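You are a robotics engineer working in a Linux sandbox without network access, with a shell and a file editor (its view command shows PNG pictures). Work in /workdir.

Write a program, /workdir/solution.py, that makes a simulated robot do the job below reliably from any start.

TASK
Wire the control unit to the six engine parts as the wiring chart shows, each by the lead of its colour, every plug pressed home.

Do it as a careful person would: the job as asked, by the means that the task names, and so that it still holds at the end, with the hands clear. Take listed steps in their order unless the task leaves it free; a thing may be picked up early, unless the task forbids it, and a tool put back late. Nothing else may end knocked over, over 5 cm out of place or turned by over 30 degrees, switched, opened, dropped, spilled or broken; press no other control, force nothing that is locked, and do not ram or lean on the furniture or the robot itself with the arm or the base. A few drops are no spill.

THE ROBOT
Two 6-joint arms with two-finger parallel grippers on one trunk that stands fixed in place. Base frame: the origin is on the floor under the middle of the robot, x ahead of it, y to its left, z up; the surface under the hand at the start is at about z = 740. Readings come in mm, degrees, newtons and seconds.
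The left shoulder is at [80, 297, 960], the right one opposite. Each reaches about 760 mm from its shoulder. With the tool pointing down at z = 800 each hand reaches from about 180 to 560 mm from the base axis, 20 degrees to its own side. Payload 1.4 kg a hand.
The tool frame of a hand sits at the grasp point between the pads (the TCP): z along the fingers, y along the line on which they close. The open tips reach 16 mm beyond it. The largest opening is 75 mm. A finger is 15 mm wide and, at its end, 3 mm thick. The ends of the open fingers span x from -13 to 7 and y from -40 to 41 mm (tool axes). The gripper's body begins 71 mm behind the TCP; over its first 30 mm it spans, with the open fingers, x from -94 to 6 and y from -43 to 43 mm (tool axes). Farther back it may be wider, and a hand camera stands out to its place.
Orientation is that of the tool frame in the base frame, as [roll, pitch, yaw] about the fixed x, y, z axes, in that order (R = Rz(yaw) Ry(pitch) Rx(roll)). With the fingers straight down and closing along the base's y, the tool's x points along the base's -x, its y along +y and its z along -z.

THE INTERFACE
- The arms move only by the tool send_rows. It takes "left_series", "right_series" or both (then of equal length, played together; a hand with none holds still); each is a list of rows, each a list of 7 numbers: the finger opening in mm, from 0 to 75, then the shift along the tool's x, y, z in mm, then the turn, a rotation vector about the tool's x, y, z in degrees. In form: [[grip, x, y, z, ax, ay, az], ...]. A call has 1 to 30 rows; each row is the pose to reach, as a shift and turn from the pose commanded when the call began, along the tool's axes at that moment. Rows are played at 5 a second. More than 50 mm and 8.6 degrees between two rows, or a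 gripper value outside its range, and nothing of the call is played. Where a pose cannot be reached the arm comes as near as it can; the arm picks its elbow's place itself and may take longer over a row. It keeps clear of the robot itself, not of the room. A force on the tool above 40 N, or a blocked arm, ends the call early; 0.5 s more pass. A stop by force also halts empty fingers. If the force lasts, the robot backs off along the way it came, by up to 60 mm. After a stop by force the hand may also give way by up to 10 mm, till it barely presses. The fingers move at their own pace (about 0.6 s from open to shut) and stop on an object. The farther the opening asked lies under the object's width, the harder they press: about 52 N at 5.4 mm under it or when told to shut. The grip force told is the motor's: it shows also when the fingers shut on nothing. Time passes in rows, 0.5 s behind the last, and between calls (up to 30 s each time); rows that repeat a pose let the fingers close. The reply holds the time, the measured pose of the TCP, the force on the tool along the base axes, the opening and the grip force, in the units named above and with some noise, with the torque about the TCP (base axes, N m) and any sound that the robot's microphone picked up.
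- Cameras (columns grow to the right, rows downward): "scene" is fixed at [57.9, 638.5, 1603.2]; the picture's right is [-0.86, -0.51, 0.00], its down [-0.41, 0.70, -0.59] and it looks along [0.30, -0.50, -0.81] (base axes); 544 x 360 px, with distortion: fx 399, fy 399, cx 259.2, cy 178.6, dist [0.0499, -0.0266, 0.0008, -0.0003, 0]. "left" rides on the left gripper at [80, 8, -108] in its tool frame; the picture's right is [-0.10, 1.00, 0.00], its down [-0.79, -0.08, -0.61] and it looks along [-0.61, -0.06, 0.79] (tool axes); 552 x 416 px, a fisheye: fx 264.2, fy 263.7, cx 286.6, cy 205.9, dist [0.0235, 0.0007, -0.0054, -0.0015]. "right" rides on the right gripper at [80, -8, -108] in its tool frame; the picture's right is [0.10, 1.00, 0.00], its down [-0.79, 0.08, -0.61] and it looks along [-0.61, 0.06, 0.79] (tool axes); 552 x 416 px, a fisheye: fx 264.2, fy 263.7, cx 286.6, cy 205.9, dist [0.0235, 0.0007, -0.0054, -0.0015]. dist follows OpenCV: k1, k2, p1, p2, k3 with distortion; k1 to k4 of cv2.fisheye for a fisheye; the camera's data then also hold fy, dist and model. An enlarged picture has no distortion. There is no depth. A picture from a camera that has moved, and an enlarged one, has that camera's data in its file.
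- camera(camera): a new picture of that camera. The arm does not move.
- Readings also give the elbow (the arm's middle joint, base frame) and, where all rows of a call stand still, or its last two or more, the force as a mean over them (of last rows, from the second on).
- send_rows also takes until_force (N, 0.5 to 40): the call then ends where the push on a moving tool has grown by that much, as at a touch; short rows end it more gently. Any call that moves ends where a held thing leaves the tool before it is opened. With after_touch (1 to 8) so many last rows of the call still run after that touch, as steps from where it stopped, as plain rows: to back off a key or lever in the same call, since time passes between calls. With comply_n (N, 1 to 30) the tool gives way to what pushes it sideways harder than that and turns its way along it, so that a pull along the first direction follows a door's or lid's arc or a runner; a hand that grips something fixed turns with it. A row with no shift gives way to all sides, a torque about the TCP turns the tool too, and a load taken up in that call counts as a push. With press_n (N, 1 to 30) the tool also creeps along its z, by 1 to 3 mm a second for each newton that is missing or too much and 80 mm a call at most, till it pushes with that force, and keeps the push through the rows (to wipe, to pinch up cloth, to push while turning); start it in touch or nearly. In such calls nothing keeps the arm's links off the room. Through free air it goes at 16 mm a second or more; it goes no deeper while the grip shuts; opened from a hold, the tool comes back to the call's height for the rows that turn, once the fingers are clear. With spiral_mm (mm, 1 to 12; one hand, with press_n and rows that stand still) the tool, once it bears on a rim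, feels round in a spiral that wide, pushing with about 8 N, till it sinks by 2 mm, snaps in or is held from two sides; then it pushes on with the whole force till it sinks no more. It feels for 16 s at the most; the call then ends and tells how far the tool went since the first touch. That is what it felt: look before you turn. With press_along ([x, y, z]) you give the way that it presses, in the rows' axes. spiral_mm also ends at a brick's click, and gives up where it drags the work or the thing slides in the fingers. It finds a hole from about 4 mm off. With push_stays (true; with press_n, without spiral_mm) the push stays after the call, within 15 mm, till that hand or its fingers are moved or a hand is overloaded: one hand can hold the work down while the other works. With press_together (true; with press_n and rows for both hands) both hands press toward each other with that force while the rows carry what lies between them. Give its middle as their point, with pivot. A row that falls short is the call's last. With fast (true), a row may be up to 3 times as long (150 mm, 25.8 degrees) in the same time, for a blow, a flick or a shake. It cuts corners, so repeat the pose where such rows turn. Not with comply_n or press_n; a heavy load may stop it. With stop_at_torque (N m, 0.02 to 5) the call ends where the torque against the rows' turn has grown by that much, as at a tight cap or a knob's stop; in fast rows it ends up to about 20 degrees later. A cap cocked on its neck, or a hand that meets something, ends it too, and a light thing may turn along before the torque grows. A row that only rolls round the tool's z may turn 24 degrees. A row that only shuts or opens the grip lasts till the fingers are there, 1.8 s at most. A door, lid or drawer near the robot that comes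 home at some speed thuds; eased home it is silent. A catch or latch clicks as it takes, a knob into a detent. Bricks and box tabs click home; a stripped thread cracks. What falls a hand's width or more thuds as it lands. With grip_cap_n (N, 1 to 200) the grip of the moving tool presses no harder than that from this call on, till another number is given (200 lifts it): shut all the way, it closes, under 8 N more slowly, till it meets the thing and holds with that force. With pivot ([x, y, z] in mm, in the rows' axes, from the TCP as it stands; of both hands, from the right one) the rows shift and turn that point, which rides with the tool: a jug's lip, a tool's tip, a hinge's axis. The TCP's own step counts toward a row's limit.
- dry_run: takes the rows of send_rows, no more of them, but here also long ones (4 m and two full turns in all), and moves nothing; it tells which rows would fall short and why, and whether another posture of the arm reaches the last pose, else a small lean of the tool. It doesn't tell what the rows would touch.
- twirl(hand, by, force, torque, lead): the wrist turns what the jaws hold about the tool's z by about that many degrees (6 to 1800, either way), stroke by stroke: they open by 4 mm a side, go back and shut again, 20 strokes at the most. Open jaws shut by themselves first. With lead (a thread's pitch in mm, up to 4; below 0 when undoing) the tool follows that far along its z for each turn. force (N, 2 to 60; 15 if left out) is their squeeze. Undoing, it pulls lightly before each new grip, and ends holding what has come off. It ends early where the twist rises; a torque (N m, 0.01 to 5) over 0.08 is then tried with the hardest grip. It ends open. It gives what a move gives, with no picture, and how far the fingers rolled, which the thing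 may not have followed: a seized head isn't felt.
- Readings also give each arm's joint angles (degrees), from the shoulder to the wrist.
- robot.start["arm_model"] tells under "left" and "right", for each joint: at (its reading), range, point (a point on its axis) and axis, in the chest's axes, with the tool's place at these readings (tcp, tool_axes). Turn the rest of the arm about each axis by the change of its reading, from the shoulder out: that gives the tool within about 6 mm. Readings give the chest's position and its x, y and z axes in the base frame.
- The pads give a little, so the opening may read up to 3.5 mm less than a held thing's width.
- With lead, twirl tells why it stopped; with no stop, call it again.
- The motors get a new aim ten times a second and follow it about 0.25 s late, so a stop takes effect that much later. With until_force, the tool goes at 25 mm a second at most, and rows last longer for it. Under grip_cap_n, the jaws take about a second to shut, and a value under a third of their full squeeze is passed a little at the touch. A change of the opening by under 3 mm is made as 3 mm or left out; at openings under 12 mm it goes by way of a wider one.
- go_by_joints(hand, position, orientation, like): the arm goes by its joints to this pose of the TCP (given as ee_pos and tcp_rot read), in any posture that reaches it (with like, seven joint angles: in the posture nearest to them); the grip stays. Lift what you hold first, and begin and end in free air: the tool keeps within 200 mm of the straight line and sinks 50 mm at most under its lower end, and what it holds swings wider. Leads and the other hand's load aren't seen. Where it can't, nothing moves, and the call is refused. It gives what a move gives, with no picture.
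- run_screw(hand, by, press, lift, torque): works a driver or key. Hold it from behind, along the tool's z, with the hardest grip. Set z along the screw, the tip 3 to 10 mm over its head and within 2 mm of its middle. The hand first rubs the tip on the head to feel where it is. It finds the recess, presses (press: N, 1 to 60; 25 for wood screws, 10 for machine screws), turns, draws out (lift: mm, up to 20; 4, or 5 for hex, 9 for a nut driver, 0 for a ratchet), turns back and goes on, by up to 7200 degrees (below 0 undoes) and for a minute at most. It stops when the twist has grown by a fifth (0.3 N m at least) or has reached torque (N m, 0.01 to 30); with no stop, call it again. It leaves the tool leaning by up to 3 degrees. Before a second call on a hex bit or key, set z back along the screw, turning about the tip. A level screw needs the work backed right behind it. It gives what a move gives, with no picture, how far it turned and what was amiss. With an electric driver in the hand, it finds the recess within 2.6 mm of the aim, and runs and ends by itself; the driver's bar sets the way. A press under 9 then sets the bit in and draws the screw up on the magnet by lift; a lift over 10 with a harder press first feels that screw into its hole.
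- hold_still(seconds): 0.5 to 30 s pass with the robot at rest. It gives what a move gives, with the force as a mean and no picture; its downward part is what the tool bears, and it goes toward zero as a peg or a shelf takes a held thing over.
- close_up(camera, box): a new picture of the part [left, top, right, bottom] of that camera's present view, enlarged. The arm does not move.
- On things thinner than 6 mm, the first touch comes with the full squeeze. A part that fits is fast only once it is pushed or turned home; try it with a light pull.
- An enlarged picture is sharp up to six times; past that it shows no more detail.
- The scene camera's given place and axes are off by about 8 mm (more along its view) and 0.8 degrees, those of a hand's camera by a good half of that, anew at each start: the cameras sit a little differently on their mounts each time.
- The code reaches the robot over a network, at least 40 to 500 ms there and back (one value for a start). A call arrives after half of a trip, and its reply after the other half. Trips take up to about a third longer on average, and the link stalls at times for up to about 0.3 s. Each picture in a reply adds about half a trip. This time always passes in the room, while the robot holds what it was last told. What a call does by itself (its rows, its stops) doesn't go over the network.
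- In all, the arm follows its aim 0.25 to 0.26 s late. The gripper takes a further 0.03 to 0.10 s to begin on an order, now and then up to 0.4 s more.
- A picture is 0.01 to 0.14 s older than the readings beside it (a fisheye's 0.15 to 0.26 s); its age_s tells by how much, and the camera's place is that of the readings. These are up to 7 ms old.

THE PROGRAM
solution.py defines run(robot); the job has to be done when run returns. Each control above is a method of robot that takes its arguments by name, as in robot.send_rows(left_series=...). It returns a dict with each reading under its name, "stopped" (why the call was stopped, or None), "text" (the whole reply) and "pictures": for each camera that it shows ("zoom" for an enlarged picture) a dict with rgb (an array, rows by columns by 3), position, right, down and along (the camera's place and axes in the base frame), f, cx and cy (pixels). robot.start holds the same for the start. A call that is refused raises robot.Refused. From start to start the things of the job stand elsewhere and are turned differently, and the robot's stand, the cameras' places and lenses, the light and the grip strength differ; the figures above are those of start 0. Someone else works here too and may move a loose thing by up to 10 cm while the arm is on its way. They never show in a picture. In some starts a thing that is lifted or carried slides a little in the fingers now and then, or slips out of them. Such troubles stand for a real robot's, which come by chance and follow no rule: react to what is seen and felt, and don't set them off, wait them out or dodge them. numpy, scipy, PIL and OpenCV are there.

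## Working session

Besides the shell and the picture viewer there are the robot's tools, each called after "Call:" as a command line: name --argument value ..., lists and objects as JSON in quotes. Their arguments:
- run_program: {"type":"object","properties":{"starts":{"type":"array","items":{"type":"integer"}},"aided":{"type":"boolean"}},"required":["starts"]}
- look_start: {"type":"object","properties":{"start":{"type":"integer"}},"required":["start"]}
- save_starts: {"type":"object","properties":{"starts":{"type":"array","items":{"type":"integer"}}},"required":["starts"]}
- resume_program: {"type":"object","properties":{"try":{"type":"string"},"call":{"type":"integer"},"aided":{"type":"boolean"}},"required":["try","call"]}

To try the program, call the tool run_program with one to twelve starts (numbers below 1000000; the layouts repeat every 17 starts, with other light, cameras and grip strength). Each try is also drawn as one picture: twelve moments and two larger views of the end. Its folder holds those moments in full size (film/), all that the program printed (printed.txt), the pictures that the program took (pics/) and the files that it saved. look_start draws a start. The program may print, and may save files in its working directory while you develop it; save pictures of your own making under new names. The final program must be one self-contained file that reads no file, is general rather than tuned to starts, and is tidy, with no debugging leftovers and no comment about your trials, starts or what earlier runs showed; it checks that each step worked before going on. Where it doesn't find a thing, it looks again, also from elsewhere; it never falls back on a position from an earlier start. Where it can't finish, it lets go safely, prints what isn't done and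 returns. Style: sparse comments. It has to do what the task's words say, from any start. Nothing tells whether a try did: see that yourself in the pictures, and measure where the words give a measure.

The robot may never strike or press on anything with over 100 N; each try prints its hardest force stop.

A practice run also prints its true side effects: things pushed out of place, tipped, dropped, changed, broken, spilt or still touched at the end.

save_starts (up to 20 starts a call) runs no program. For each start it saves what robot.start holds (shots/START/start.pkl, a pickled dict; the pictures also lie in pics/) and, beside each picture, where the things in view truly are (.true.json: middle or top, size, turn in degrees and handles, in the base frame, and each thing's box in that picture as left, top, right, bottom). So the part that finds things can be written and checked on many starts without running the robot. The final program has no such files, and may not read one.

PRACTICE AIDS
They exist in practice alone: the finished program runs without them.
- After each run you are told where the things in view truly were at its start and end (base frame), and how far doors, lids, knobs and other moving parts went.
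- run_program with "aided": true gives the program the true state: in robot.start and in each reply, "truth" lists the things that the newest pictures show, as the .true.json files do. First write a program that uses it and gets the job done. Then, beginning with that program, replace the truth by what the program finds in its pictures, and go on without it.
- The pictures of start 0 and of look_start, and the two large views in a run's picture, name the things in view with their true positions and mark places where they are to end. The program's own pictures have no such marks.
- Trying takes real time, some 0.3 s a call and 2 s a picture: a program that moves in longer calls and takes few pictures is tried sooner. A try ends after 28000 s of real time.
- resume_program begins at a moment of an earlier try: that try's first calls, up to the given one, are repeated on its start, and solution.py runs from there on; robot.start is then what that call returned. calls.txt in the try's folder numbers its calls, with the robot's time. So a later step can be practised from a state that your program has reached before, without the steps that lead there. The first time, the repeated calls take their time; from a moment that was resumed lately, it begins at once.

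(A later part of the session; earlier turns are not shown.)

```bash
cd /workdir && ls src && wc -l src/*.py solution.py && cat src/j_job.py
```

```text
a_base.py
b_view.py
c_bench.py
d_plug.py
e_arm.py
f_room.py
g_find.py
h_plan.py
j_job.py
z_dev.py
   136 src/a_base.py
   225 src/b_view.py
   100 src/c_bench.py
   141 src/d_plug.py
   245 src/e_arm.py
    86 src/f_room.py
   101 src/g_find.py
   120 src/h_plan.py
   327 src/j_job.py
    64 src/z_dev.py
  1545 solution.py
  3090 total
# ---------------------------------------------------------------- the job

DEPTH = 10.
SEEN_OFF = np.array([2., 0, 0])


class Job:
    def __init__(self, robot):
        self.robot = robot
        self.arms = left, right = [Arm(robot, name) for name in ('left', 'right')]
        left.partner, right.partner = right, left
        self.calibration = Calibration(self.arms)
        self.room = Room(self.calibration)
        self.planner = Planner(self.room, self.arms)
        self.parked, self.active = set(), None
        self.places = {colour: [] for colour in CHART}
        self.clutter = np.zeros(CELLS.shape[:2], np.float32)
        self.failures = {colour: 0 for colour in CHART}
        self.tried = []
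        self.plug = self.held = self.other = None

    def travel(self, arm, goal, grip=None):
        if arm.partner not in self.parked:
            self.park(arm.partner)
        self.parked.discard(arm)
        self.active = arm
        if arm.room(arm.solve(goal)) < 0:
            raise Trouble(f'the {arm.name} arm cannot reach that far')
        arm.follow(self.room.route(arm, goal, max(arm.width, grip or 0), (110, 110)), grip, rest=1)
        if not arm.synced and goal[2, 3] > TABLE + 120:
            arm.sync()

    def park(self, arm):
        goal = frame(tool_axes(25 * DEG * arm.side, 12 * DEG), (290, 440 * arm.side, 1010))
        arm.follow(self.room.route(arm, goal, arm.width, (150, 150)))
        self.parked.add(arm)

    def sight(self, arm, slack):
        view = arm.look()
        if not self.calibration.count(arm):
            T, information, share = search_bench(view) or (None, None, 0)
        else:
            T = fit_bench(view, inv(view.pose) @ self.room.bench, self.room.seated_plugs(), slack)[0]
            T, information, share = fit_bench(view, T, self.room.seated_plugs(), 4)
        if share > .45:
            if self.room.bench is not None: log('sight', share, difference(self.room.bench, view.pose @ T) / (1, 1, 1, DEG, DEG, DEG))
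            self.calibration.add(view, T, information)
        return share

    def calibrate(self, arm):
        s = arm.side
        self.travel(arm, frame(tool_axes(0, 38 * DEG), (350, 50 + 100 * s, 945)), 75)
        self.sight(arm, 20)
        place, share = fit_fingers(arm.zoom(apply(inv(arm.mount), (0, 0, 5)), 55))
        self.calibration.fingers[arm] = place
        for p, heading, tilt, slack in (((-180, 200 * s, 150), 0, 42, 20), ((-130, -30 * s, 120), 45, 40, 12), ((-130, 30 * s, 120), -45, 40, 8), ((-100, 110 * s, 180), 0, 15, 8)):
            p = apply(self.room.bench, p) - Y * (self.room.bench[1, 3] - 150 * s) * .5
            self.travel(arm, frame(tool_axes(heading * DEG, tilt * DEG), p))
            self.sight(arm, slack)

    def overview(self, y, back=235.):
        """Looks down on the table round this y and notes where the plugs seem to be."""
        arm = self.active if y * self.active.side > -70 else self.active.partner
        self.travel(arm, frame(tool_axes(0, 14 * DEG), (self.room.bench[0, 3] - back, y, 990)), 75)
        over = Overview(arm.look(), self.room)
        self.clutter[over.seen] = 1 - likeness(over.rgb, 'wood')[over.seen]
        for colour in CHART:
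            unseen = [blob for blob in self.places[colour] if not over.shows(blob[1])]
            self.places[colour] = sorted(unseen + over.blobs(colour), key=lambda blob: -blob[0])
        return arm, over

    def locate(self, colour):
        """The loose plugs of a colour."""
        wanted, plugs = len(self.planner.free_sockets(colour)), []
        ends = [self.room.socket(name)[1, 3] for name in CHART[colour] if name in self.room.seated]
        guess = np.mean([blob[1][1] for blob in self.places[colour][:wanted]] or ends or [100])
        for shift, back in ((0, 235), (None, 200), (-220, 235), (220, 235), (-440, 200), (440, 200)):
            others = [blob[1][1] for blob in self.places[colour] if all(norm(blob[1] - plug.place) > 20 for plug in plugs)]
            arm, over = self.overview(np.clip(guess + shift if shift is not None else (others or [guess])[0], -400, 520), back)
            blobs = [blob for blob in over.blobs(colour) if all(norm(blob[1] - plug.place) > 20 for plug in plugs)]
            log('blobs', colour, blobs[:4])
            for full, point in blobs[:wanted + 1]:
                if len(plugs) < wanted and norm(point - over.view.pose[:3, 3]) < 480:
                    plug = Plug(colour, point)
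                    if plug.look(arm, 12) and all(norm(plug.place - other.place) > 12 for other in plugs):
                        plugs.append(plug)
            if len(plugs) == wanted or plugs and shift is None:
                break
        if not plugs:
            raise Trouble(f'no loose {colour} plug in sight')
        return plugs

    def pick(self, arm, plug, grasp, repeats):
        """Takes a plug and lifts it clear of the table."""
        def tool(rise, offset=0.):
            T = shifted(grasp.tool(plug.pose), Z * rise + unit(plug.pose[:3, 0] * (1, 1, 0)) * offset)
            if self.room.clearance(T, OPENING) < -1:
                raise Trouble(f'no room for the hand at the {plug.colour} plug')
            return T

        self.travel(arm, tool(48), OPENING)
        if not plug.look(arm, 14):
            raise Trouble(f'the {plug.colour} plug is no longer there')
        arm.glide(tool(34), stride=7)
        arm.creep(tool(22)[:3, 3] - arm.pose[:3, 3], 5)
        if not plug.look(arm, 6) or norm(difference(arm.pose, tool(22))[3:]) > 15 * DEG:
            raise Trouble(f'the {plug.colour} plug has moved')
        crowding, offset, rise = plug.landing()
        if repeats:
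            offset, rise = (offset, -24, 0, 22)[repeats % 4], 4
        if offset:
            arm.creep(tool(20, offset)[:3, 3] - arm.pose[:3, 3], 5)
        for goal in [tool(rise + 9, offset), tool(rise, offset)] + [tool(rise, offset / 3)] * bool(offset):
            arm.creep(goal[:3, 3] - arm.pose[:3, 3], 4)
        for _ in range(3):
            miss = tool(rise)[:3, 3] - arm.pose[:3, 3]
            if norm(miss * (1, 1, 1.6)) < 2.5:
                break
            arm.creep(miss)
        log('down', crowding, offset, rise, difference(plug.pose, shifted(plug.pose, arm.pose[:3, 3] - tool(rise)[:3, 3]))[:3], arm.force)
        if miss[2] < -4:
            raise Trouble(f'the fingers do not get down beside the {plug.colour} plug')
        held = inv(arm.pose) @ plug.pose
        arm.set_grip(0)
        log('grip', arm.width)
        if not (17.5 < arm.width < 20.3 or 11.5 < arm.width < 14.5):
            raise Trouble(f'the {plug.colour} plug is not held squarely')
        along = unit(held[:3, 0] * (1, 0, 1))
        across = np.c_[along, Y, np.cross(along, Y)] @ about(0, np.pi / 2 * (arm.width < 16))
        self.plug, self.held = plug, frame(across, held[:3, 3] * (1, 0, 1))
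        nose = apply(inv(self.room.bench), apply(plug.pose, X * NOSE_TIP))[0]
        back = -plug.pose[:3, 0] * 26 * (plug.covered() or offset < 0) - X * max(nose + 42, 0)
        if norm(back):
            arm.creep(back * (1, 1, 0) + Z * 7, 7)
        arm.creep(Z * 45, 9)
        self.check_held(arm, arm.zoom(apply(inv(arm.mount), self.held[:3, 3]), 40))

    def check_held(self, arm, view):
        """Measures how the plug sits between the fingers."""
        T = inv(arm.mount) @ self.held
        score, start = match_held(view, T, self.plug.colour)
        spread = [8, .7, 8, .02, .1, .02] if arm.width > 16 else [8, 8, .7, .02, .02, .1]
        fit, share = fit_plug(view, start, self.plug.colour, spread, 2, frame(start[:3, :3], T[:3, 3]))
        log('held', score, share, difference(T, fit) / (1, 1, 1, DEG, DEG, DEG), arm.width)
        if arm.width < 10 or score < .1 or share < .35:
            raise Trouble(f'the {self.plug.colour} plug does not sit in the fingers')
        self.held = arm.mount @ fit

    def carry(self, arm, goal):
        """Lifts the lead's loop clear of the others, so that it is laid over them and sweeps none away."""
        heights = [np.sqrt(np.clip((LEAD - 90) ** 2 - norm((T[:3, 3] - self.other)[:2]) ** 2, 100 ** 2, 300 ** 2)) for T in (arm.pose, goal)]
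        corners = self.room.route(arm, goal, OPENING, heights)
        path = [q for a, b in zip([arm.q] + corners, corners) for q in arm.steps(a, b, 24)]
        worst = 0
        for first in range(0, len(path), 5):
            part = path[first:first + 5]
            arm.follow(part, stride=36)
            worst = max(worst, norm(arm.pose[:3, 3] - arm.true_pose(part[-1])[:3, 3]))
            if arm.width < 10:
                raise Trouble(f'the {self.plug.colour} plug slipped out of the fingers')
            if norm(arm.pose[:3, 3] - arm.true_pose(part[-1])[:3, 3]) > 20:
                arm.follow(path[max(first - 3, 0):first + 4][::-1], stride=36)
                raise Trouble(f'the {self.plug.colour} lead is caught')
        log('carried', heights, len(path), worst)

    def lay_down(self, arm):
        gaps = CELL * cv2.distanceTransform((cv2.blur(self.clutter, (2, 2)) < .6).astype(np.uint8), cv2.DIST_L2, 3)
        goal = self.planner.resting_place(arm, self.plug, self.held, self.other, gaps)
        place = (goal @ self.held)[:3, 3]
        log('lay', place, heading_of(goal @ self.held) / DEG)
        self.carry(arm, shifted(goal, Z * 30))
        for rise in (12, 1.5):
            arm.creep(goal[:3, 3] + Z * rise - arm.pose[:3, 3], 5)
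        self.places[self.plug.colour] = [(1., place), (.9, self.other)]
        self.let_go(arm)

    def let_go(self, arm):
        self.plug = None
        arm.set_grip(OPENING - 3)
        arm.creep(Z * 45 - X * 10, 8)

    def measure(self, arm, name, socket):
        """The socket's place, and how far the nose is from its mouth, from one enlarged picture."""
        camera, mouth = arm.pose @ arm.mount, frame(p=Y * SOCKETS[name])
        view = arm.zoom((apply(inv(camera) @ socket, Z * 4) + apply(inv(arm.mount), self.held[:3, 3])) / 2, 44)
        self.check_held(arm, view)
        bench = socket @ inv(mouth)
        T, _, share = fit_bench(view, inv(camera) @ bench, self.room.seated_plugs() + [inv(bench) @ arm.pose @ self.held], 3)
        log('bench', share, difference(socket, camera @ T @ mouth) / (1, 1, 1, DEG, DEG, DEG))
        if share > .4:
            socket = frame(socket[:3, :3], (camera @ T @ mouth)[:3, 3])
        log('nose', self.nose(arm, socket), difference(socket, arm.pose @ self.held)[3:] / DEG, arm.force)
        return socket

    def nose(self, arm, socket):
        return apply(inv(socket) @ arm.pose @ self.held, X * NOSE_TIP) - SEEN_OFF

    def press(self, arm, start, depths, forces):
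        """Presses along the socket, one row for each depth beyond the start and its force."""
        way, point = self.room.bench[:3, 0], apply(self.held, NOSE)
        aims = [arm.leaning(arm.inverse(shifted(start, way * depth)), point, way * force) for depth, force in zip(depths, forces)]
        before = arm.pose
        try:
            arm.play(arm.steps(arm.aim, aims[0], 36) + aims[1:])
        except Trouble as trouble:
            log('press stop', trouble)
        log('press', max(forces), arm.pose[:3, 3] - before[:3, 3], arm.force, arm.sounds)

    def insert(self, arm, name):
        socket = self.room.bench @ frame(p=Y * SOCKETS[name])
        # The approach slants where the first joint would otherwise stand still, within its play.
        azimuth = arm.solve(self.room.socket(name) @ inv(self.held))[0]
        slant = np.copysign(max(.4 - abs(azimuth), 0), azimuth)

        def target(gap):
            return np.array([-gap, slant * max(gap - 3, 0), 0])

        def tool(gap):
            return socket @ frame(p=target(gap) - X * NOSE_TIP) @ inv(self.held)

        def advance(gap, gain=1.):
            arm.creep(socket[:3, :3] @ ((target(gap) - self.nose(arm, socket)) * (1, gain, gain)))

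        self.carry(arm, tool(64))
        self.sight(arm, 5)
        socket = self.measure(arm, name, self.room.bench @ frame(p=Y * SOCKETS[name]))
        for attempt in range(4):
            if not self.planner.serves(arm, name, self.held, 2):
                raise Trouble(f'the {self.plug.colour} plug sits badly in the fingers')
            arm.glide(tool(48), stride=4)
            advance(35)
            for gap, gain in ((23, 1), (12, .9), (3.5, .8)):
                socket = self.measure(arm, name, socket)
                advance(gap, gain)
            socket = self.measure(arm, name, socket)
            if np.abs(self.nose(arm, socket)[1:]).max() < 2.4:
                advance(-1.5, .8)
                log('touch', self.nose(arm, socket))
                start = arm.forward(arm.aim)
                self.press(arm, start, np.linspace(0, 2, 6), (1, 2, 3, 4, 5, 5))
                socket = self.measure(arm, name, socket)
                depth, side, up = self.nose(arm, socket)
                if abs(side) < 2 and abs(up) < 2.4 and depth > 0:
                    return self.press_home(arm, name, socket, start, DEPTH - depth + 2)
                self.press(arm, start, (1, 0, 0), (3, 1, 0))
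            for gap in (10, 60):
                arm.creep(socket[:3, 0] * (-gap - self.nose(arm, socket)[0]), 3 if gap < 20 else 8)
            arm.glide(tool(64))
        raise Trouble(f'the {self.plug.colour} plug does not find socket {name}')

    def press_home(self, arm, name, socket, start, way):
        arm.sounds = ''
        for top in (22, 28, 34):
            rising, falling = np.linspace(6, top, 7), np.linspace(top, 0, 7)[1:]
            self.press(arm, start, np.r_[np.linspace(2, way, 7), [way] * 9], np.r_[rising, top, top, falling, 0])
            socket = self.measure(arm, name, socket)
            if 'snap' in arm.sounds:
                self.room.seated[name] = self.plug.colour
                return self.let_go(arm)
            start, way = arm.forward(arm.q), max(DEPTH - self.nose(arm, socket)[0], 2)
            if self.held is not None and (inv(self.held) @ (0, 0, 9, 1))[0] > -2.5:
                log('REGRIP')
        raise Trouble(f'the {self.plug.colour} plug does not snap into {name}')

    def advance(self, colour):
        options, plugs = [], self.locate(colour)
        ends = [self.room.socket(name)[:3, 3] for name in CHART[colour] if name in self.room.seated]
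        for plug in plugs:
            other = (ends + [other.place for other in plugs if other is not plug] + [plug.place])[0]
            repeats = sum(norm(place - plug.place) < 15 for place in self.tried)
            options += [(cost + 3 * repeats, plug, other, repeats, *way) for cost, *way in self.planner.options(plug, other)]
        if not options:
            raise Trouble(f'no way to take the {colour} plug')
        cost, plug, self.other, repeats, arm, grasp, name = min(options, key=lambda option: option[0])
        log('PLAN', colour, plug.place, heading_of(plug.pose) / DEG, arm.name, grasp.name, name, cost)
        self.tried.append(plug.place)
        self.pick(arm, plug, grasp, repeats)
        if name is None or arm.width < 16 or not self.planner.serves(arm, name, self.held, 2):
            self.lay_down(arm)
        else:
            self.insert(arm, name)
            log('SEATED', name)

    def recover(self):
        """Lays down what the hand holds and lifts it clear."""
        arm = self.active
        if self.plug is not None and arm.width > 10:
            try:
                gap = apply(inv(self.room.bench) @ arm.pose @ self.held, X * NOSE_TIP)[0]
                if gap > -45:
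                    arm.creep(-self.room.bench[:3, 0] * (gap + 45), 4)
                return self.lay_down(arm)
            except Trouble as trouble:
                log('TROUBLE in recover', trouble)
                arm.glide(shifted(arm.pose, Z * (TABLE + 20 - arm.pose[2, 3])), stride=15)
        if arm.grip < 10 or arm.pose[2, 3] < TABLE + 50:
            self.let_go(arm)

    def work(self):
        for arm in self.arms[::-1]:
            self.calibrate(arm)
        log('BENCH', self.room.bench[:3, 3])
        for y in (320, 0):
            self.overview(y)
        order = sorted(CHART, key=lambda colour: -np.mean([blob[1][0] for blob in self.places[colour][:2]] or [0]))
        log('order', order)
        for _ in range(36):
            left = [colour for colour in order if self.planner.free_sockets(colour) and self.failures[colour] < 4]
            if not left:
                break
            colour = min(left, key=lambda colour: self.failures[colour] // 2)
            try:
                self.advance(colour)
            except Trouble as trouble:
                log('TROUBLE', trouble)
                self.failures[colour] += 1
                try:
                    self.recover()
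                except Trouble as trouble:
                    log('TROUBLE in recover', trouble)
        for arm in self.arms:
            self.park(arm)
        print('seated', len(self.room.seated), self.failures)


def run(robot):
    Job(robot).work()
```

```bash
cd /workdir && cat src/a_base.py src/b_view.py src/c_bench.py
```

```text
"""Wires the control unit to the six engine parts, one plug at a time.

Lengths are in mm and angles in radians. The bench frame has its origin in the
middle of the row of socket mouths, x into the sockets and z up. A plug's frame
has its origin in the middle of its body, x along its nose and y across its width.
"""
import cv2
import numpy as np
from scipy.ndimage import gaussian_filter1d
from scipy.spatial import ConvexHull
from scipy.spatial.transform import Rotation

DEG = np.pi / 180
TABLE = 740.
SOCKET_HEIGHT = 47.
SOCKETS = {'PEDAL': 362., 'AIR': 266., 'OXYGEN': 176., '1': 100., '2': 60., '3': 20., '4': -20.,
           '5': -60., '6': -100., 'CRANK': -176., 'COIL': -258., 'THROTTLE': -362.}
CHART = {'blue': ('1', 'AIR'), 'red': ('2', 'PEDAL'), 'yellow': ('3', 'CRANK'),
         'green': ('4', 'OXYGEN'), 'orange': ('5', 'THROTTLE'), 'white': ('6', 'COIL')}
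BODY = np.array([12., 10., 7.])
NOSE_TIP = 22.
WOOD = np.array([170., 125., 72.])
X, Y, Z = np.eye(3)


class Trouble(Exception):
    """A step did not work; the caller looks again and retries."""


# ---------------------------------------------------------------- geometry

def norm(v, **kw):
    return np.linalg.norm(v, axis=-1, **kw)


def unit(v):
    return v / np.maximum(norm(v, keepdims=True), 1e-12)


def ramp(v, zero, one):
    return np.clip((v - zero) / (one - zero), 0, 1)


def wrap(angle):
    return (angle + np.pi) % (2 * np.pi) - np.pi


def turn(v):
    return cv2.Rodrigues(np.asarray(v, float))[0]


def about(axis, angle):
    c, s = np.cos(angle), np.sin(angle)
    return np.array((((1, 0, 0), (0, c, -s), (0, s, c)), ((c, 0, s), (0, 1, 0), (-s, 0, c)), ((c, -s, 0), (s, c, 0), (0, 0, 1)))[axis])


def turn_of(R):
    return Rotation.from_matrix(R).as_rotvec()


def frame(R=None, p=(0, 0, 0)):
    T = np.eye(4)
    T[:3, 3] = p
    if R is not None:
        T[:3, :3] = R
    return T


def inv(T):
    return frame(T[:3, :3].T, -T[:3, :3].T @ T[:3, 3])


def apply(T, P):
    return np.asarray(P, float) @ T[:3, :3].T + T[:3, 3]


def shifted(T, d):
    return frame(T[:3, :3], T[:3, 3] + d)


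def nudged(T, x):
    return T @ frame(turn(x[3:]), x[:3])


def difference(A, B):
    """The shift and turn, in A's axes, that lead from A to B."""
    D = inv(A) @ B
    return np.r_[D[:3, 3], turn_of(D[:3, :3])]


def heading_of(T):
    return np.arctan2(T[1, 0], T[0, 0])


def tool_axes(heading, tilt):
    """Fingers down, then swung forward by tilt; the camera trails behind."""
    return turn(Z * heading) @ turn(-Y * tilt) @ np.diag([-1., 1, -1])


def corners(lo, hi):
    return np.array([(x, y, z) for x in (lo[0], hi[0]) for y in (lo[1], hi[1]) for z in (lo[2], hi[2])], float)


def planes_of(points):
    return np.unique(ConvexHull(points).equations.round(6), axis=0)


def hidden(P, eye, planes, margin=0.):
    """Which points a convex solid hides from the eye."""
    start = planes[:, :3] @ eye + planes[:, 3] - margin
    rate = (P - eye) @ planes[:, :3].T
    t = -start / np.where(np.abs(rate) < 1e-9, 1e-9, rate)
    enter = np.where(rate < 0, t, 0).max(-1).clip(0)
    return enter < np.where(rate >= 0, t, 1).min(-1).clip(None, 1)


def box_distance(P, lo, hi):
    d = np.maximum(np.subtract(lo, P), np.subtract(P, hi))
    return norm(np.maximum(d, 0)) + np.minimum(d.max(-1), 0)


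# Cuts through a finger: tool z, the x of its sloping edge, its thickness.
FINGER = [(16, -4.3, 3), (-3, -22, 6.2), (-20, -38, 10.5), (-45, -66, 20), (-62, -94, 26)]
CAMERA_BODY = ((62, -26, -140), (108, 26, -94))
HAND_BODY = ((-96, -47, -250), (7, 47, -60))


def gripper_solids(width):
    solids = [corners(*HAND_BODY)]
    for side in (1, -1):
        for pair in zip(FINGER, FINGER[1:]):
            solids.append(np.array([(x, side * (width / 2 + y), z)
                                    for z, far, thick in pair for x in (7, far) for y in (0, thick)]))
    return solids


# ---------------------------------------------------------------- pictures

def sample(image, uv):
    flat = np.asarray(uv, np.float32).reshape(-1, 2)
    padded = np.concatenate([flat, np.zeros((-len(flat) % 1024, 2), np.float32)]).reshape(-1, 1024, 2)
    out = cv2.remap(image, padded, None, cv2.INTER_LINEAR, borderMode=cv2.BORDER_REPLICATE)
    return out.reshape((-1,) + image.shape[2:])[:len(flat)].reshape(np.shape(uv)[:-1] + image.shape[2:])


def chroma(rgb):
    logs = np.log(np.maximum(rgb, 0) + 8)
    return logs[..., 0] - logs[..., 1], logs[..., 1] - logs[..., 2]


def likeness(rgb, colour):
    """From 0 to 1, how well balanced pixels fit a colour."""
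    a, b = chroma(rgb)
    lit = ramp(rgb.max(-1), 25, 50)
    if colour == 'red':
        return ramp(a - b, .15, .55) * ramp(a, .35, .6) * lit
    if colour == 'orange':
        return ramp(a + .1 * ramp(rgb[..., 0], 170, 220), .43, .56) * ramp(a - b, .4, .15) * ramp(rgb[..., 0], 80, 120)
    if colour == 'yellow':
        return ramp(b - 1.85 * a, .2, .45) * ramp(a, -.25, -.1) * ramp(b, .35, .55) * ramp(rgb[..., 0], 60, 100)
    if colour == 'green':
        return ramp(-a, .08, .35) * ramp(b, -.05, .1) * lit
    if colour == 'blue':
        return ramp(-a - b, .25, .55) * ramp(-b, .05, .25) * lit
    if colour == 'white':
        return ramp(np.hypot(a, b - .03), .36, .22) * ramp(rgb[..., 2], 95, 140)
    if colour == 'dark':
        return ramp(np.hypot(a, b), .5, .3) * ramp(rgb.mean(-1), 140, 100)
    return ramp(np.hypot(a - .3, (b - .53) * .6), .22, .13)


class View:
    """A hand camera's picture, with its lens and the state of the hand."""

    def __init__(self, picture, arm):
        self.f = np.array([picture['f'], picture.get('fy', picture['f'])], float)
        self.c = np.array([picture['cx'], picture['cy']], float)
        self.k = np.array(picture['dist']) if picture.get('model') == 'fisheye' else None
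        self.size = np.array(picture['rgb'].shape[1::-1])
        u, _, vt = np.linalg.svd(np.array([picture['right'], picture['down'], picture['along']]).T)
        self.reported = frame(u @ vt, picture['position'])
        self.arm, self.q, self.width = arm, arm.q.copy(), arm.width
        self.rgb = picture['rgb'].astype(np.float32)
        if arm.gain is not None:
            self.rgb *= arm.gain.astype(np.float32)
            small = self.rgb[::4, ::4]
            wood = (likeness(small, 'wood') > .8) & (small[..., 0] > 50)
            if wood.mean() > .06:
                self.rgb *= np.float32(np.clip(WOOD[0] / np.median(small[wood][:, 0]), .6, 1.6))
        self.gripper = [planes_of(solid) for solid in gripper_solids(self.width)]

    @property
    def pose(self):
        return self.arm.true_pose(self.q) @ self.arm.mount

    def distort(self, t):
        u = t * t
        return 1 + u * (self.k[0] + u * (self.k[1] + u * (self.k[2] + u * self.k[3])))

    def project(self, P):
        if self.k is None:
            return P[..., :2] / np.maximum(P[..., 2:], 1e-3) * self.f + self.c
        t = np.minimum(np.arctan2(norm(P[..., :2], keepdims=True), P[..., 2:]), 1.4)
        return unit(P[..., :2]) * t * self.distort(t) * self.f + self.c

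    def rays(self, uv):
        p = (np.asarray(uv, float) - self.c) / self.f
        if self.k is None:
            return unit(np.concatenate([p, np.ones_like(p[..., :1])], -1))
        r = t = np.minimum(norm(p, keepdims=True), 1.25)
        for _ in range(5):
            t = r / self.distort(t)
        return np.concatenate([unit(p) * np.sin(t), np.cos(t)], -1)

    def sees(self, P, margin=1.):
        """Which points (camera frame) lie in the picture and clear of the gripper."""
        uv = self.project(P)
        seen = (uv > 3).all(-1) & (uv < self.size - 4).all(-1) & (P[..., 2] > .52 * norm(P))
        if margin is not None:
            mount = self.arm.mount
            in_tool = apply(mount, P)
            for planes in self.gripper:
                seen &= ~hidden(in_tool, mount[:3, 3], planes, margin)
        return seen


# Edge samples are rows of ten: point, direction, outward side and kind.
DARK_INSIDE, LIGHT_INSIDE, METAL_INSIDE, PLUG_BODY, PLUG_DARK = range(5)


def line(a, b, outward, count, kind):
    a, b = np.asarray(a, float), np.asarray(b, float)
    rows = np.empty((count, 10))
    rows[:, :3] = a + (np.arange(count)[:, None] + .5) / count * (b - a)
    rows[:, 3:] = (*unit(b - a), *outward, kind)
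    return rows


def rectangle(x, y, z, width, height, counts, kind):
    w, h = width / 2, height / 2
    return np.vstack([line((x, y - w + .8, z + s * h), (x, y + w - .8, z + s * h), s * Z, counts[0], kind) for s in (1, -1)]
                     + [line((x, y + s * w, z - h + .8), (x, y + s * w, z + h - .8), s * Y, counts[1], kind) for s in (1, -1)])


def outline(middle, half, radius, eye, counts, kind):
    """The silhouette of a rounded box as seen from the eye."""
    rows, inner, axes = [np.empty((0, 10))], np.subtract(half, radius), np.eye(3)
    for a, b, c in ((0, 1, 2), (1, 2, 0), (2, 0, 1)):
        for sb, sc in ((1, 1), (1, -1), (-1, 1), (-1, -1)):
            edge = middle + sb * inner[b] * axes[b] + sc * inner[c] * axes[c]
            v = eye - edge
            if counts[a] and (v[b] * sb > radius) != (v[c] * sc > radius):
                reach = np.arccos(min(radius / np.hypot(v[b], v[c]), 1))
                angles = np.arctan2(v[c], v[b]) + np.array([reach, -reach])
                angle = angles[np.argmax(np.cos(angles) * sb + np.sin(angles) * sc)]
                n, d = np.cos(angle) * axes[b] + np.sin(angle) * axes[c], (inner[a] - .3) * axes[a]
                rows.append(line(edge + radius * n - d, edge + radius * n + d, n, counts[a], kind))
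    return np.vstack(rows)


def edge_profiles(view, T, edges, reach, colour):
    """Each edge's place in the picture, its normal, and the edge strength along that normal."""
    P, R = apply(T, edges[:, :3]), T[:3, :3]
    uv = view.project(P)
    along = unit(view.project(P + .2 * edges[:, 3:6] @ R.T) - uv)
    normal = along[:, ::-1] * [1, -1]
    normal *= np.sign(np.sum(normal * (view.project(P + .2 * edges[:, 6:9] @ R.T) - uv), 1, keepdims=True))
    steps = np.arange(-2 * reach - 6, 2 * reach + 7) / 2
    spread = np.array([-1., 0, 1])[:, None] * (1 if view.k is not None else 2)
    rgb = sample(view.rgb, uv[:, None, None] + steps[:, None, None] * normal[:, None, None]
                 + spread * along[:, None, None]).mean(2)
    slope = 2 * gaussian_filter1d(np.log(rgb + 60), 1.5, axis=1, order=1)
    kind = edges[:, 9, None]
    if colour is None:
        strength = np.select([kind == DARK_INSIDE, kind == LIGHT_INSIDE],
                             [slope.mean(2), -slope[..., 2]], 2 * (slope[..., 0] - slope[..., 2]))
    else:
        inside = np.where(kind == PLUG_BODY, likeness(rgb, colour), likeness(rgb, 'dark'))
        strength = norm(slope) * np.roll(inside, 5, 1) * (1 - .8 * np.roll(inside, -5, 1))
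    return uv, normal, steps[6:-6], strength[:, 6:-6]


def fit_edges(view, T, edges_for, spread, reaches, colour=None, prior=None):
    """Refines a pose (camera frame) against a model's edges.

    Returns the pose, the information on it and the share of edges that fit."""
    prior = T if prior is None else prior
    stiffness = np.diag(1 / np.square(spread))
    for reach in reaches:
        edges = edges_for(T)
        if len(edges) < 12:
            return T, np.zeros((6, 6)), 0.
        uv, normal, steps, strength = edge_profiles(view, T, edges, int(np.ceil(reach)) + 1, colour)
        rows = np.arange(len(edges))
        peak = 1 + (np.minimum(strength, .12 + .1 * strength) * np.exp(-.7 * (steps / reach) ** 2))[:, 1:-1].argmax(1)
        for _ in range(3):
            peak = np.clip(peak + np.argmax([strength[rows, peak + s] for s in (-1, 0, 1)], 0) - 1, 1, len(steps) - 2)
        a, b, c = (strength[rows, peak + s] for s in (-1, 0, 1))
        found = uv + normal * (steps[peak] + .5 * np.clip(.5 * (a - c) / np.minimum(a - 2 * b + c, -1e-9), -1, 1))[:, None]
        trust = ramp(b, .008, .03)

        def misfit(pose):
            return np.sum((view.project(apply(pose, edges[:, :3])) - found) * normal, 1)

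        scale = max(reach / 3, .5)
        for _ in range(4):
            r = misfit(T)
            J = np.array([(misfit(nudged(T, e)) - r) / 1e-4 for e in np.eye(6) * 1e-4]).T
            weight = trust / (1 + (r / scale) ** 2) ** 2 / (2 * scale) ** 2
            information = J.T @ (J * weight[:, None])
            T = nudged(T, np.linalg.solve(information + stiffness, stiffness @ difference(T, prior) - J.T @ (weight * r)))
    return T, information, float(np.mean((np.abs(misfit(T)) < 2 * scale) * trust))


def best_shift(view, T, edges, reach, colour=None, depths=(0,)):
    """Moves a model across and along the line of sight so that the most edges fall on edges in the picture."""
    if len(edges) < 12:
        return T
    middle = apply(T, edges[:, :3]).mean(0)
    centre, scales = view.project(middle), -np.array(depths) / (norm(middle) + depths)
    growth = np.abs(scales).max() * norm(view.project(apply(T, edges[:, :3])) - centre).max()
    uv, normal, steps, strength = edge_profiles(view, T, edges, int(1.5 * reach + growth) + 2, colour)
    strength = gaussian_filter1d(np.clip(strength, 0, .08), 1 + reach / 8, axis=1)
    grid = np.stack(np.meshgrid(*2 * [np.linspace(-reach, reach, 33)]), -1).reshape(-1, 2)
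    offsets = grid @ normal.T + scales[:, None, None] * np.sum((uv - centre) * normal, 1)
    score = strength[np.arange(len(edges)), np.rint(2 * (offsets - steps[0])).astype(int)].sum(-1)
    depth, shift = np.unravel_index((score * (1 - .1 * (norm(grid) / reach) ** 2)).argmax(), score.shape)
    a, b = view.rays([centre, centre + grid[shift]])
    return frame(turn(np.cross(a, b))) @ shifted(T, a * depths[depth])


def finger_edges(width, eye):
    rows = []
    for s in (1, -1):
        y = s * width / 2
        rows += [line((7, y + s * 2.97, 15), (7, y + s * 6.02, -2), s * Y, 10, DARK_INSIDE),
                 line((7, y + s * 6.42, -5), (7, y + s * 9.52, -18), s * Y, 6, DARK_INSIDE),
                 line((7, y + s * .5, 16), (7, y + s * 2, 16), Z, 6, DARK_INSIDE)]
        if s * eye[1] < width / 2 - 4:
            rows += [line((-5.25, y + s * .05, 15), (-24.7, y + s * .53, -6), -s * Y, 10, DARK_INSIDE),
                     line((5.5, y, 16), (-2.7, y, 16), -s * Y + .1 * Z, 4, DARK_INSIDE)]
    return np.vstack(rows)


def fit_fingers(view):
    """Where the camera sits in the tool frame, from a picture of the fingertips."""
    start = inv(view.arm.mount)

    def edges_for(T):
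        edges = finger_edges(view.width, inv(T)[:3, 3])
        return edges[view.sees(apply(T, edges[:, :3]), None)]

    fits = []
    for depth in (0, -5, 5, -10, 10):
        T = shifted(start, Z * depth)
        T = shifted(start, best_shift(view, T, edges_for(T), 70)[:3, 3] - start[:3, 3])
        fits.append(fit_edges(view, T, edges_for, [8] * 3 + [.002] * 3, (12, 8, 5, 3, 2), prior=start))
    T, _, share = max(fits, key=lambda fit: fit[2])
    return inv(T)[:3, 3], share


# ---------------------------------------------------------------- the bench in pictures

PLUG_SOLID = planes_of(corners((-22, -10, -7), (12, 10, 7)))
SOCKET_SOLID = planes_of(corners((0, -12, -9), (14, 12, 9)))
BENCH_EDGES = np.vstack(
    [rectangle(13.9, y, 21, 18.15, 16.15, (4, 4), LIGHT_INSIDE) if name.isdigit()
     else rectangle(13.8, y, 24, 64.15, 17.15, (10, 4), LIGHT_INSIDE) for name, y in SOCKETS.items()]
    + [line((7, -390, -47), (7, 390, -47), -Z, 70, METAL_INSIDE)])


def bench_edges(view, T, plugs):
    """The bench's visible edges; plugs are the poses (bench frame) of plugs in front of it."""
    eye = inv(T)[:3, 3]
    near = [y for y in SOCKETS.values() if norm(eye - Y * y) < 480]
    rows = [BENCH_EDGES]
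    for y in near:
        rows.append(outline(np.array([7.93, y, 0]), (7.93, 12.15, 9.23), 3, eye, (3, 6, 4), DARK_INSIDE))
        if view.k is None:
            rows.append(rectangle(2.45, y, 0, 13.2, 7.2, (4, 2), DARK_INSIDE)[4:])
    edges = np.vstack(rows)
    sight = unit(eye - edges[:, :3])
    edges = edges[(norm(eye - edges[:, :3]) < 480) & (sight[:, 0] < -.3) & view.sees(apply(T, edges[:, :3]), 1.5)]
    seen = np.ones(len(edges), bool)
    for y in near:
        own = (edges[:, 9] == DARK_INSIDE) & (np.abs(edges[:, 1] - y) < 15)
        seen &= own | ~hidden(edges[:, :3] - Y * y, eye - Y * y, SOCKET_SOLID, .5)
    for plug in plugs:
        seen &= ~hidden(apply(inv(plug), edges[:, :3]), apply(inv(plug), eye), PLUG_SOLID, 1.)
    return edges[seen]


def fit_bench(view, T, plugs=(), slack=6.):
    """Refines the bench's pose in the camera frame; slack is how far off it may be."""
    def edges_for(pose):
        return bench_edges(view, pose, plugs)

    edges = edges_for(T)
    if len(edges) < 16:
        return T, np.zeros((6, 6)), 0.
    middle = frame(p=np.median(edges[:, :3], 0))
    reach = slack * view.f[0] / np.percentile(norm(apply(T, edges[:, :3])), 30)
    start = best_shift(view, T, edges, reach)

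    def centred(pose):
        rows = edges_for(pose @ inv(middle))
        rows[:, :3] -= middle[:3, 3]
        return rows

    reaches = (5, 4, 3, 2, 1.5) if view.k is not None else (10, 6, 4, 3, 2)
    pose, information, share = fit_edges(view, start @ middle, centred, [slack] * 3 + [slack / 250] * 3, reaches,
                                         prior=T @ middle)
    lever = np.eye(6)
    lever[:3, 3:] = np.cross(middle[:3, 3], np.eye(3))
    return pose @ inv(middle), lever.T @ information @ lever, share


def search_bench(view):
    """Finds the bench in a wide picture with no guess of where it stands."""
    grey = np.log(cv2.GaussianBlur(view.rgb.mean(2), (0, 0), 1.5) + 20)
    dark = cv2.morphologyEx(grey, cv2.MORPH_BLACKHAT, np.ones((27, 27), np.uint8))
    dark = cv2.GaussianBlur(dark * likeness(cv2.GaussianBlur(view.rgb, (0, 0), 1.5), 'dark'), (0, 0), 3)
    rows, columns = np.nonzero((dark == cv2.dilate(dark, np.ones((13, 13), np.uint8))) & (dark > .2))
    camera, level = view.pose, TABLE + SOCKET_HEIGHT
    eye, rays = camera[:3, 3], view.rays(np.c_[columns, rows])
    lines = rays @ camera[:3, :3].T
    spots = eye + lines * ((level - eye[2]) / np.minimum(lines[:, 2], -.05))[:, None]
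    keep = np.nonzero(view.sees(rays * 300, 4.) & (norm(spots - eye) < 700) & (spots[:, 0] > 350))[0]
    keep = keep[np.argsort(-dark[rows[keep], columns[keep]])][:30]
    ys = np.array(list(SOCKETS.values()))
    first, second = (index.ravel() for index in np.triu_indices(len(ys), 2))
    guesses = []
    for a in keep:
        for b in keep:
            if not 70 < spots[a, 1] - spots[b, 1] < 450 or abs(spots[a, 0] - spots[b, 0]) > 160:
                continue
            for ratio in np.linspace(.86, 1.16, 7):
                step = (spots[a] - eye) - (spots[b] - eye) * ratio
                scale = (ys[first] - ys[second]) / norm(step)
                way = unit(step)
                for i in np.nonzero(np.abs(np.log(scale * ratio ** .5)) < .22)[0] if abs(way[2]) < .12 and way[1] > .85 else ():
                    inward = unit(np.cross(way, Z))
                    guesses.append(frame(np.c_[inward, way, np.cross(inward, way)],
                                         eye + (spots[a] - eye) * scale[i] - way * ys[first[i]] - 3 * inward))
    if not guesses:
        return None
    poses = inv(camera) @ np.array(guesses)
    mouths = np.c_[np.full(len(ys), 3.), ys, np.zeros(len(ys))]
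    places = np.einsum('nij,kj->nki', poses[:, :3, :3], np.r_[mouths, mouths + (11, 20, 0), mouths + (11, 0, -24)])
    values = sample(np.minimum(dark, .5), view.project(places + poses[:, None, :3, 3])).reshape(len(poses), 3, -1)
    score = np.clip(values[:, 0] - values[:, 1:].mean(1), -.1, .3).sum(1)
    fits = []
    for _ in range(8):
        best = score.argmax()
        fits.append(fit_bench(view, poses[best], slack=12))
        score[norm(poses[:, :3, 3] - poses[best, :3, 3]) < 14] = -np.inf
    T, _, _ = max(fits, key=lambda fit: fit[2])
    fits = [fit_bench(view, T @ frame(p=Y * shift), slack=8) for shift in (0, 40, -40, 80, -80)]
    return max(fits, key=lambda fit: fit[2])
```

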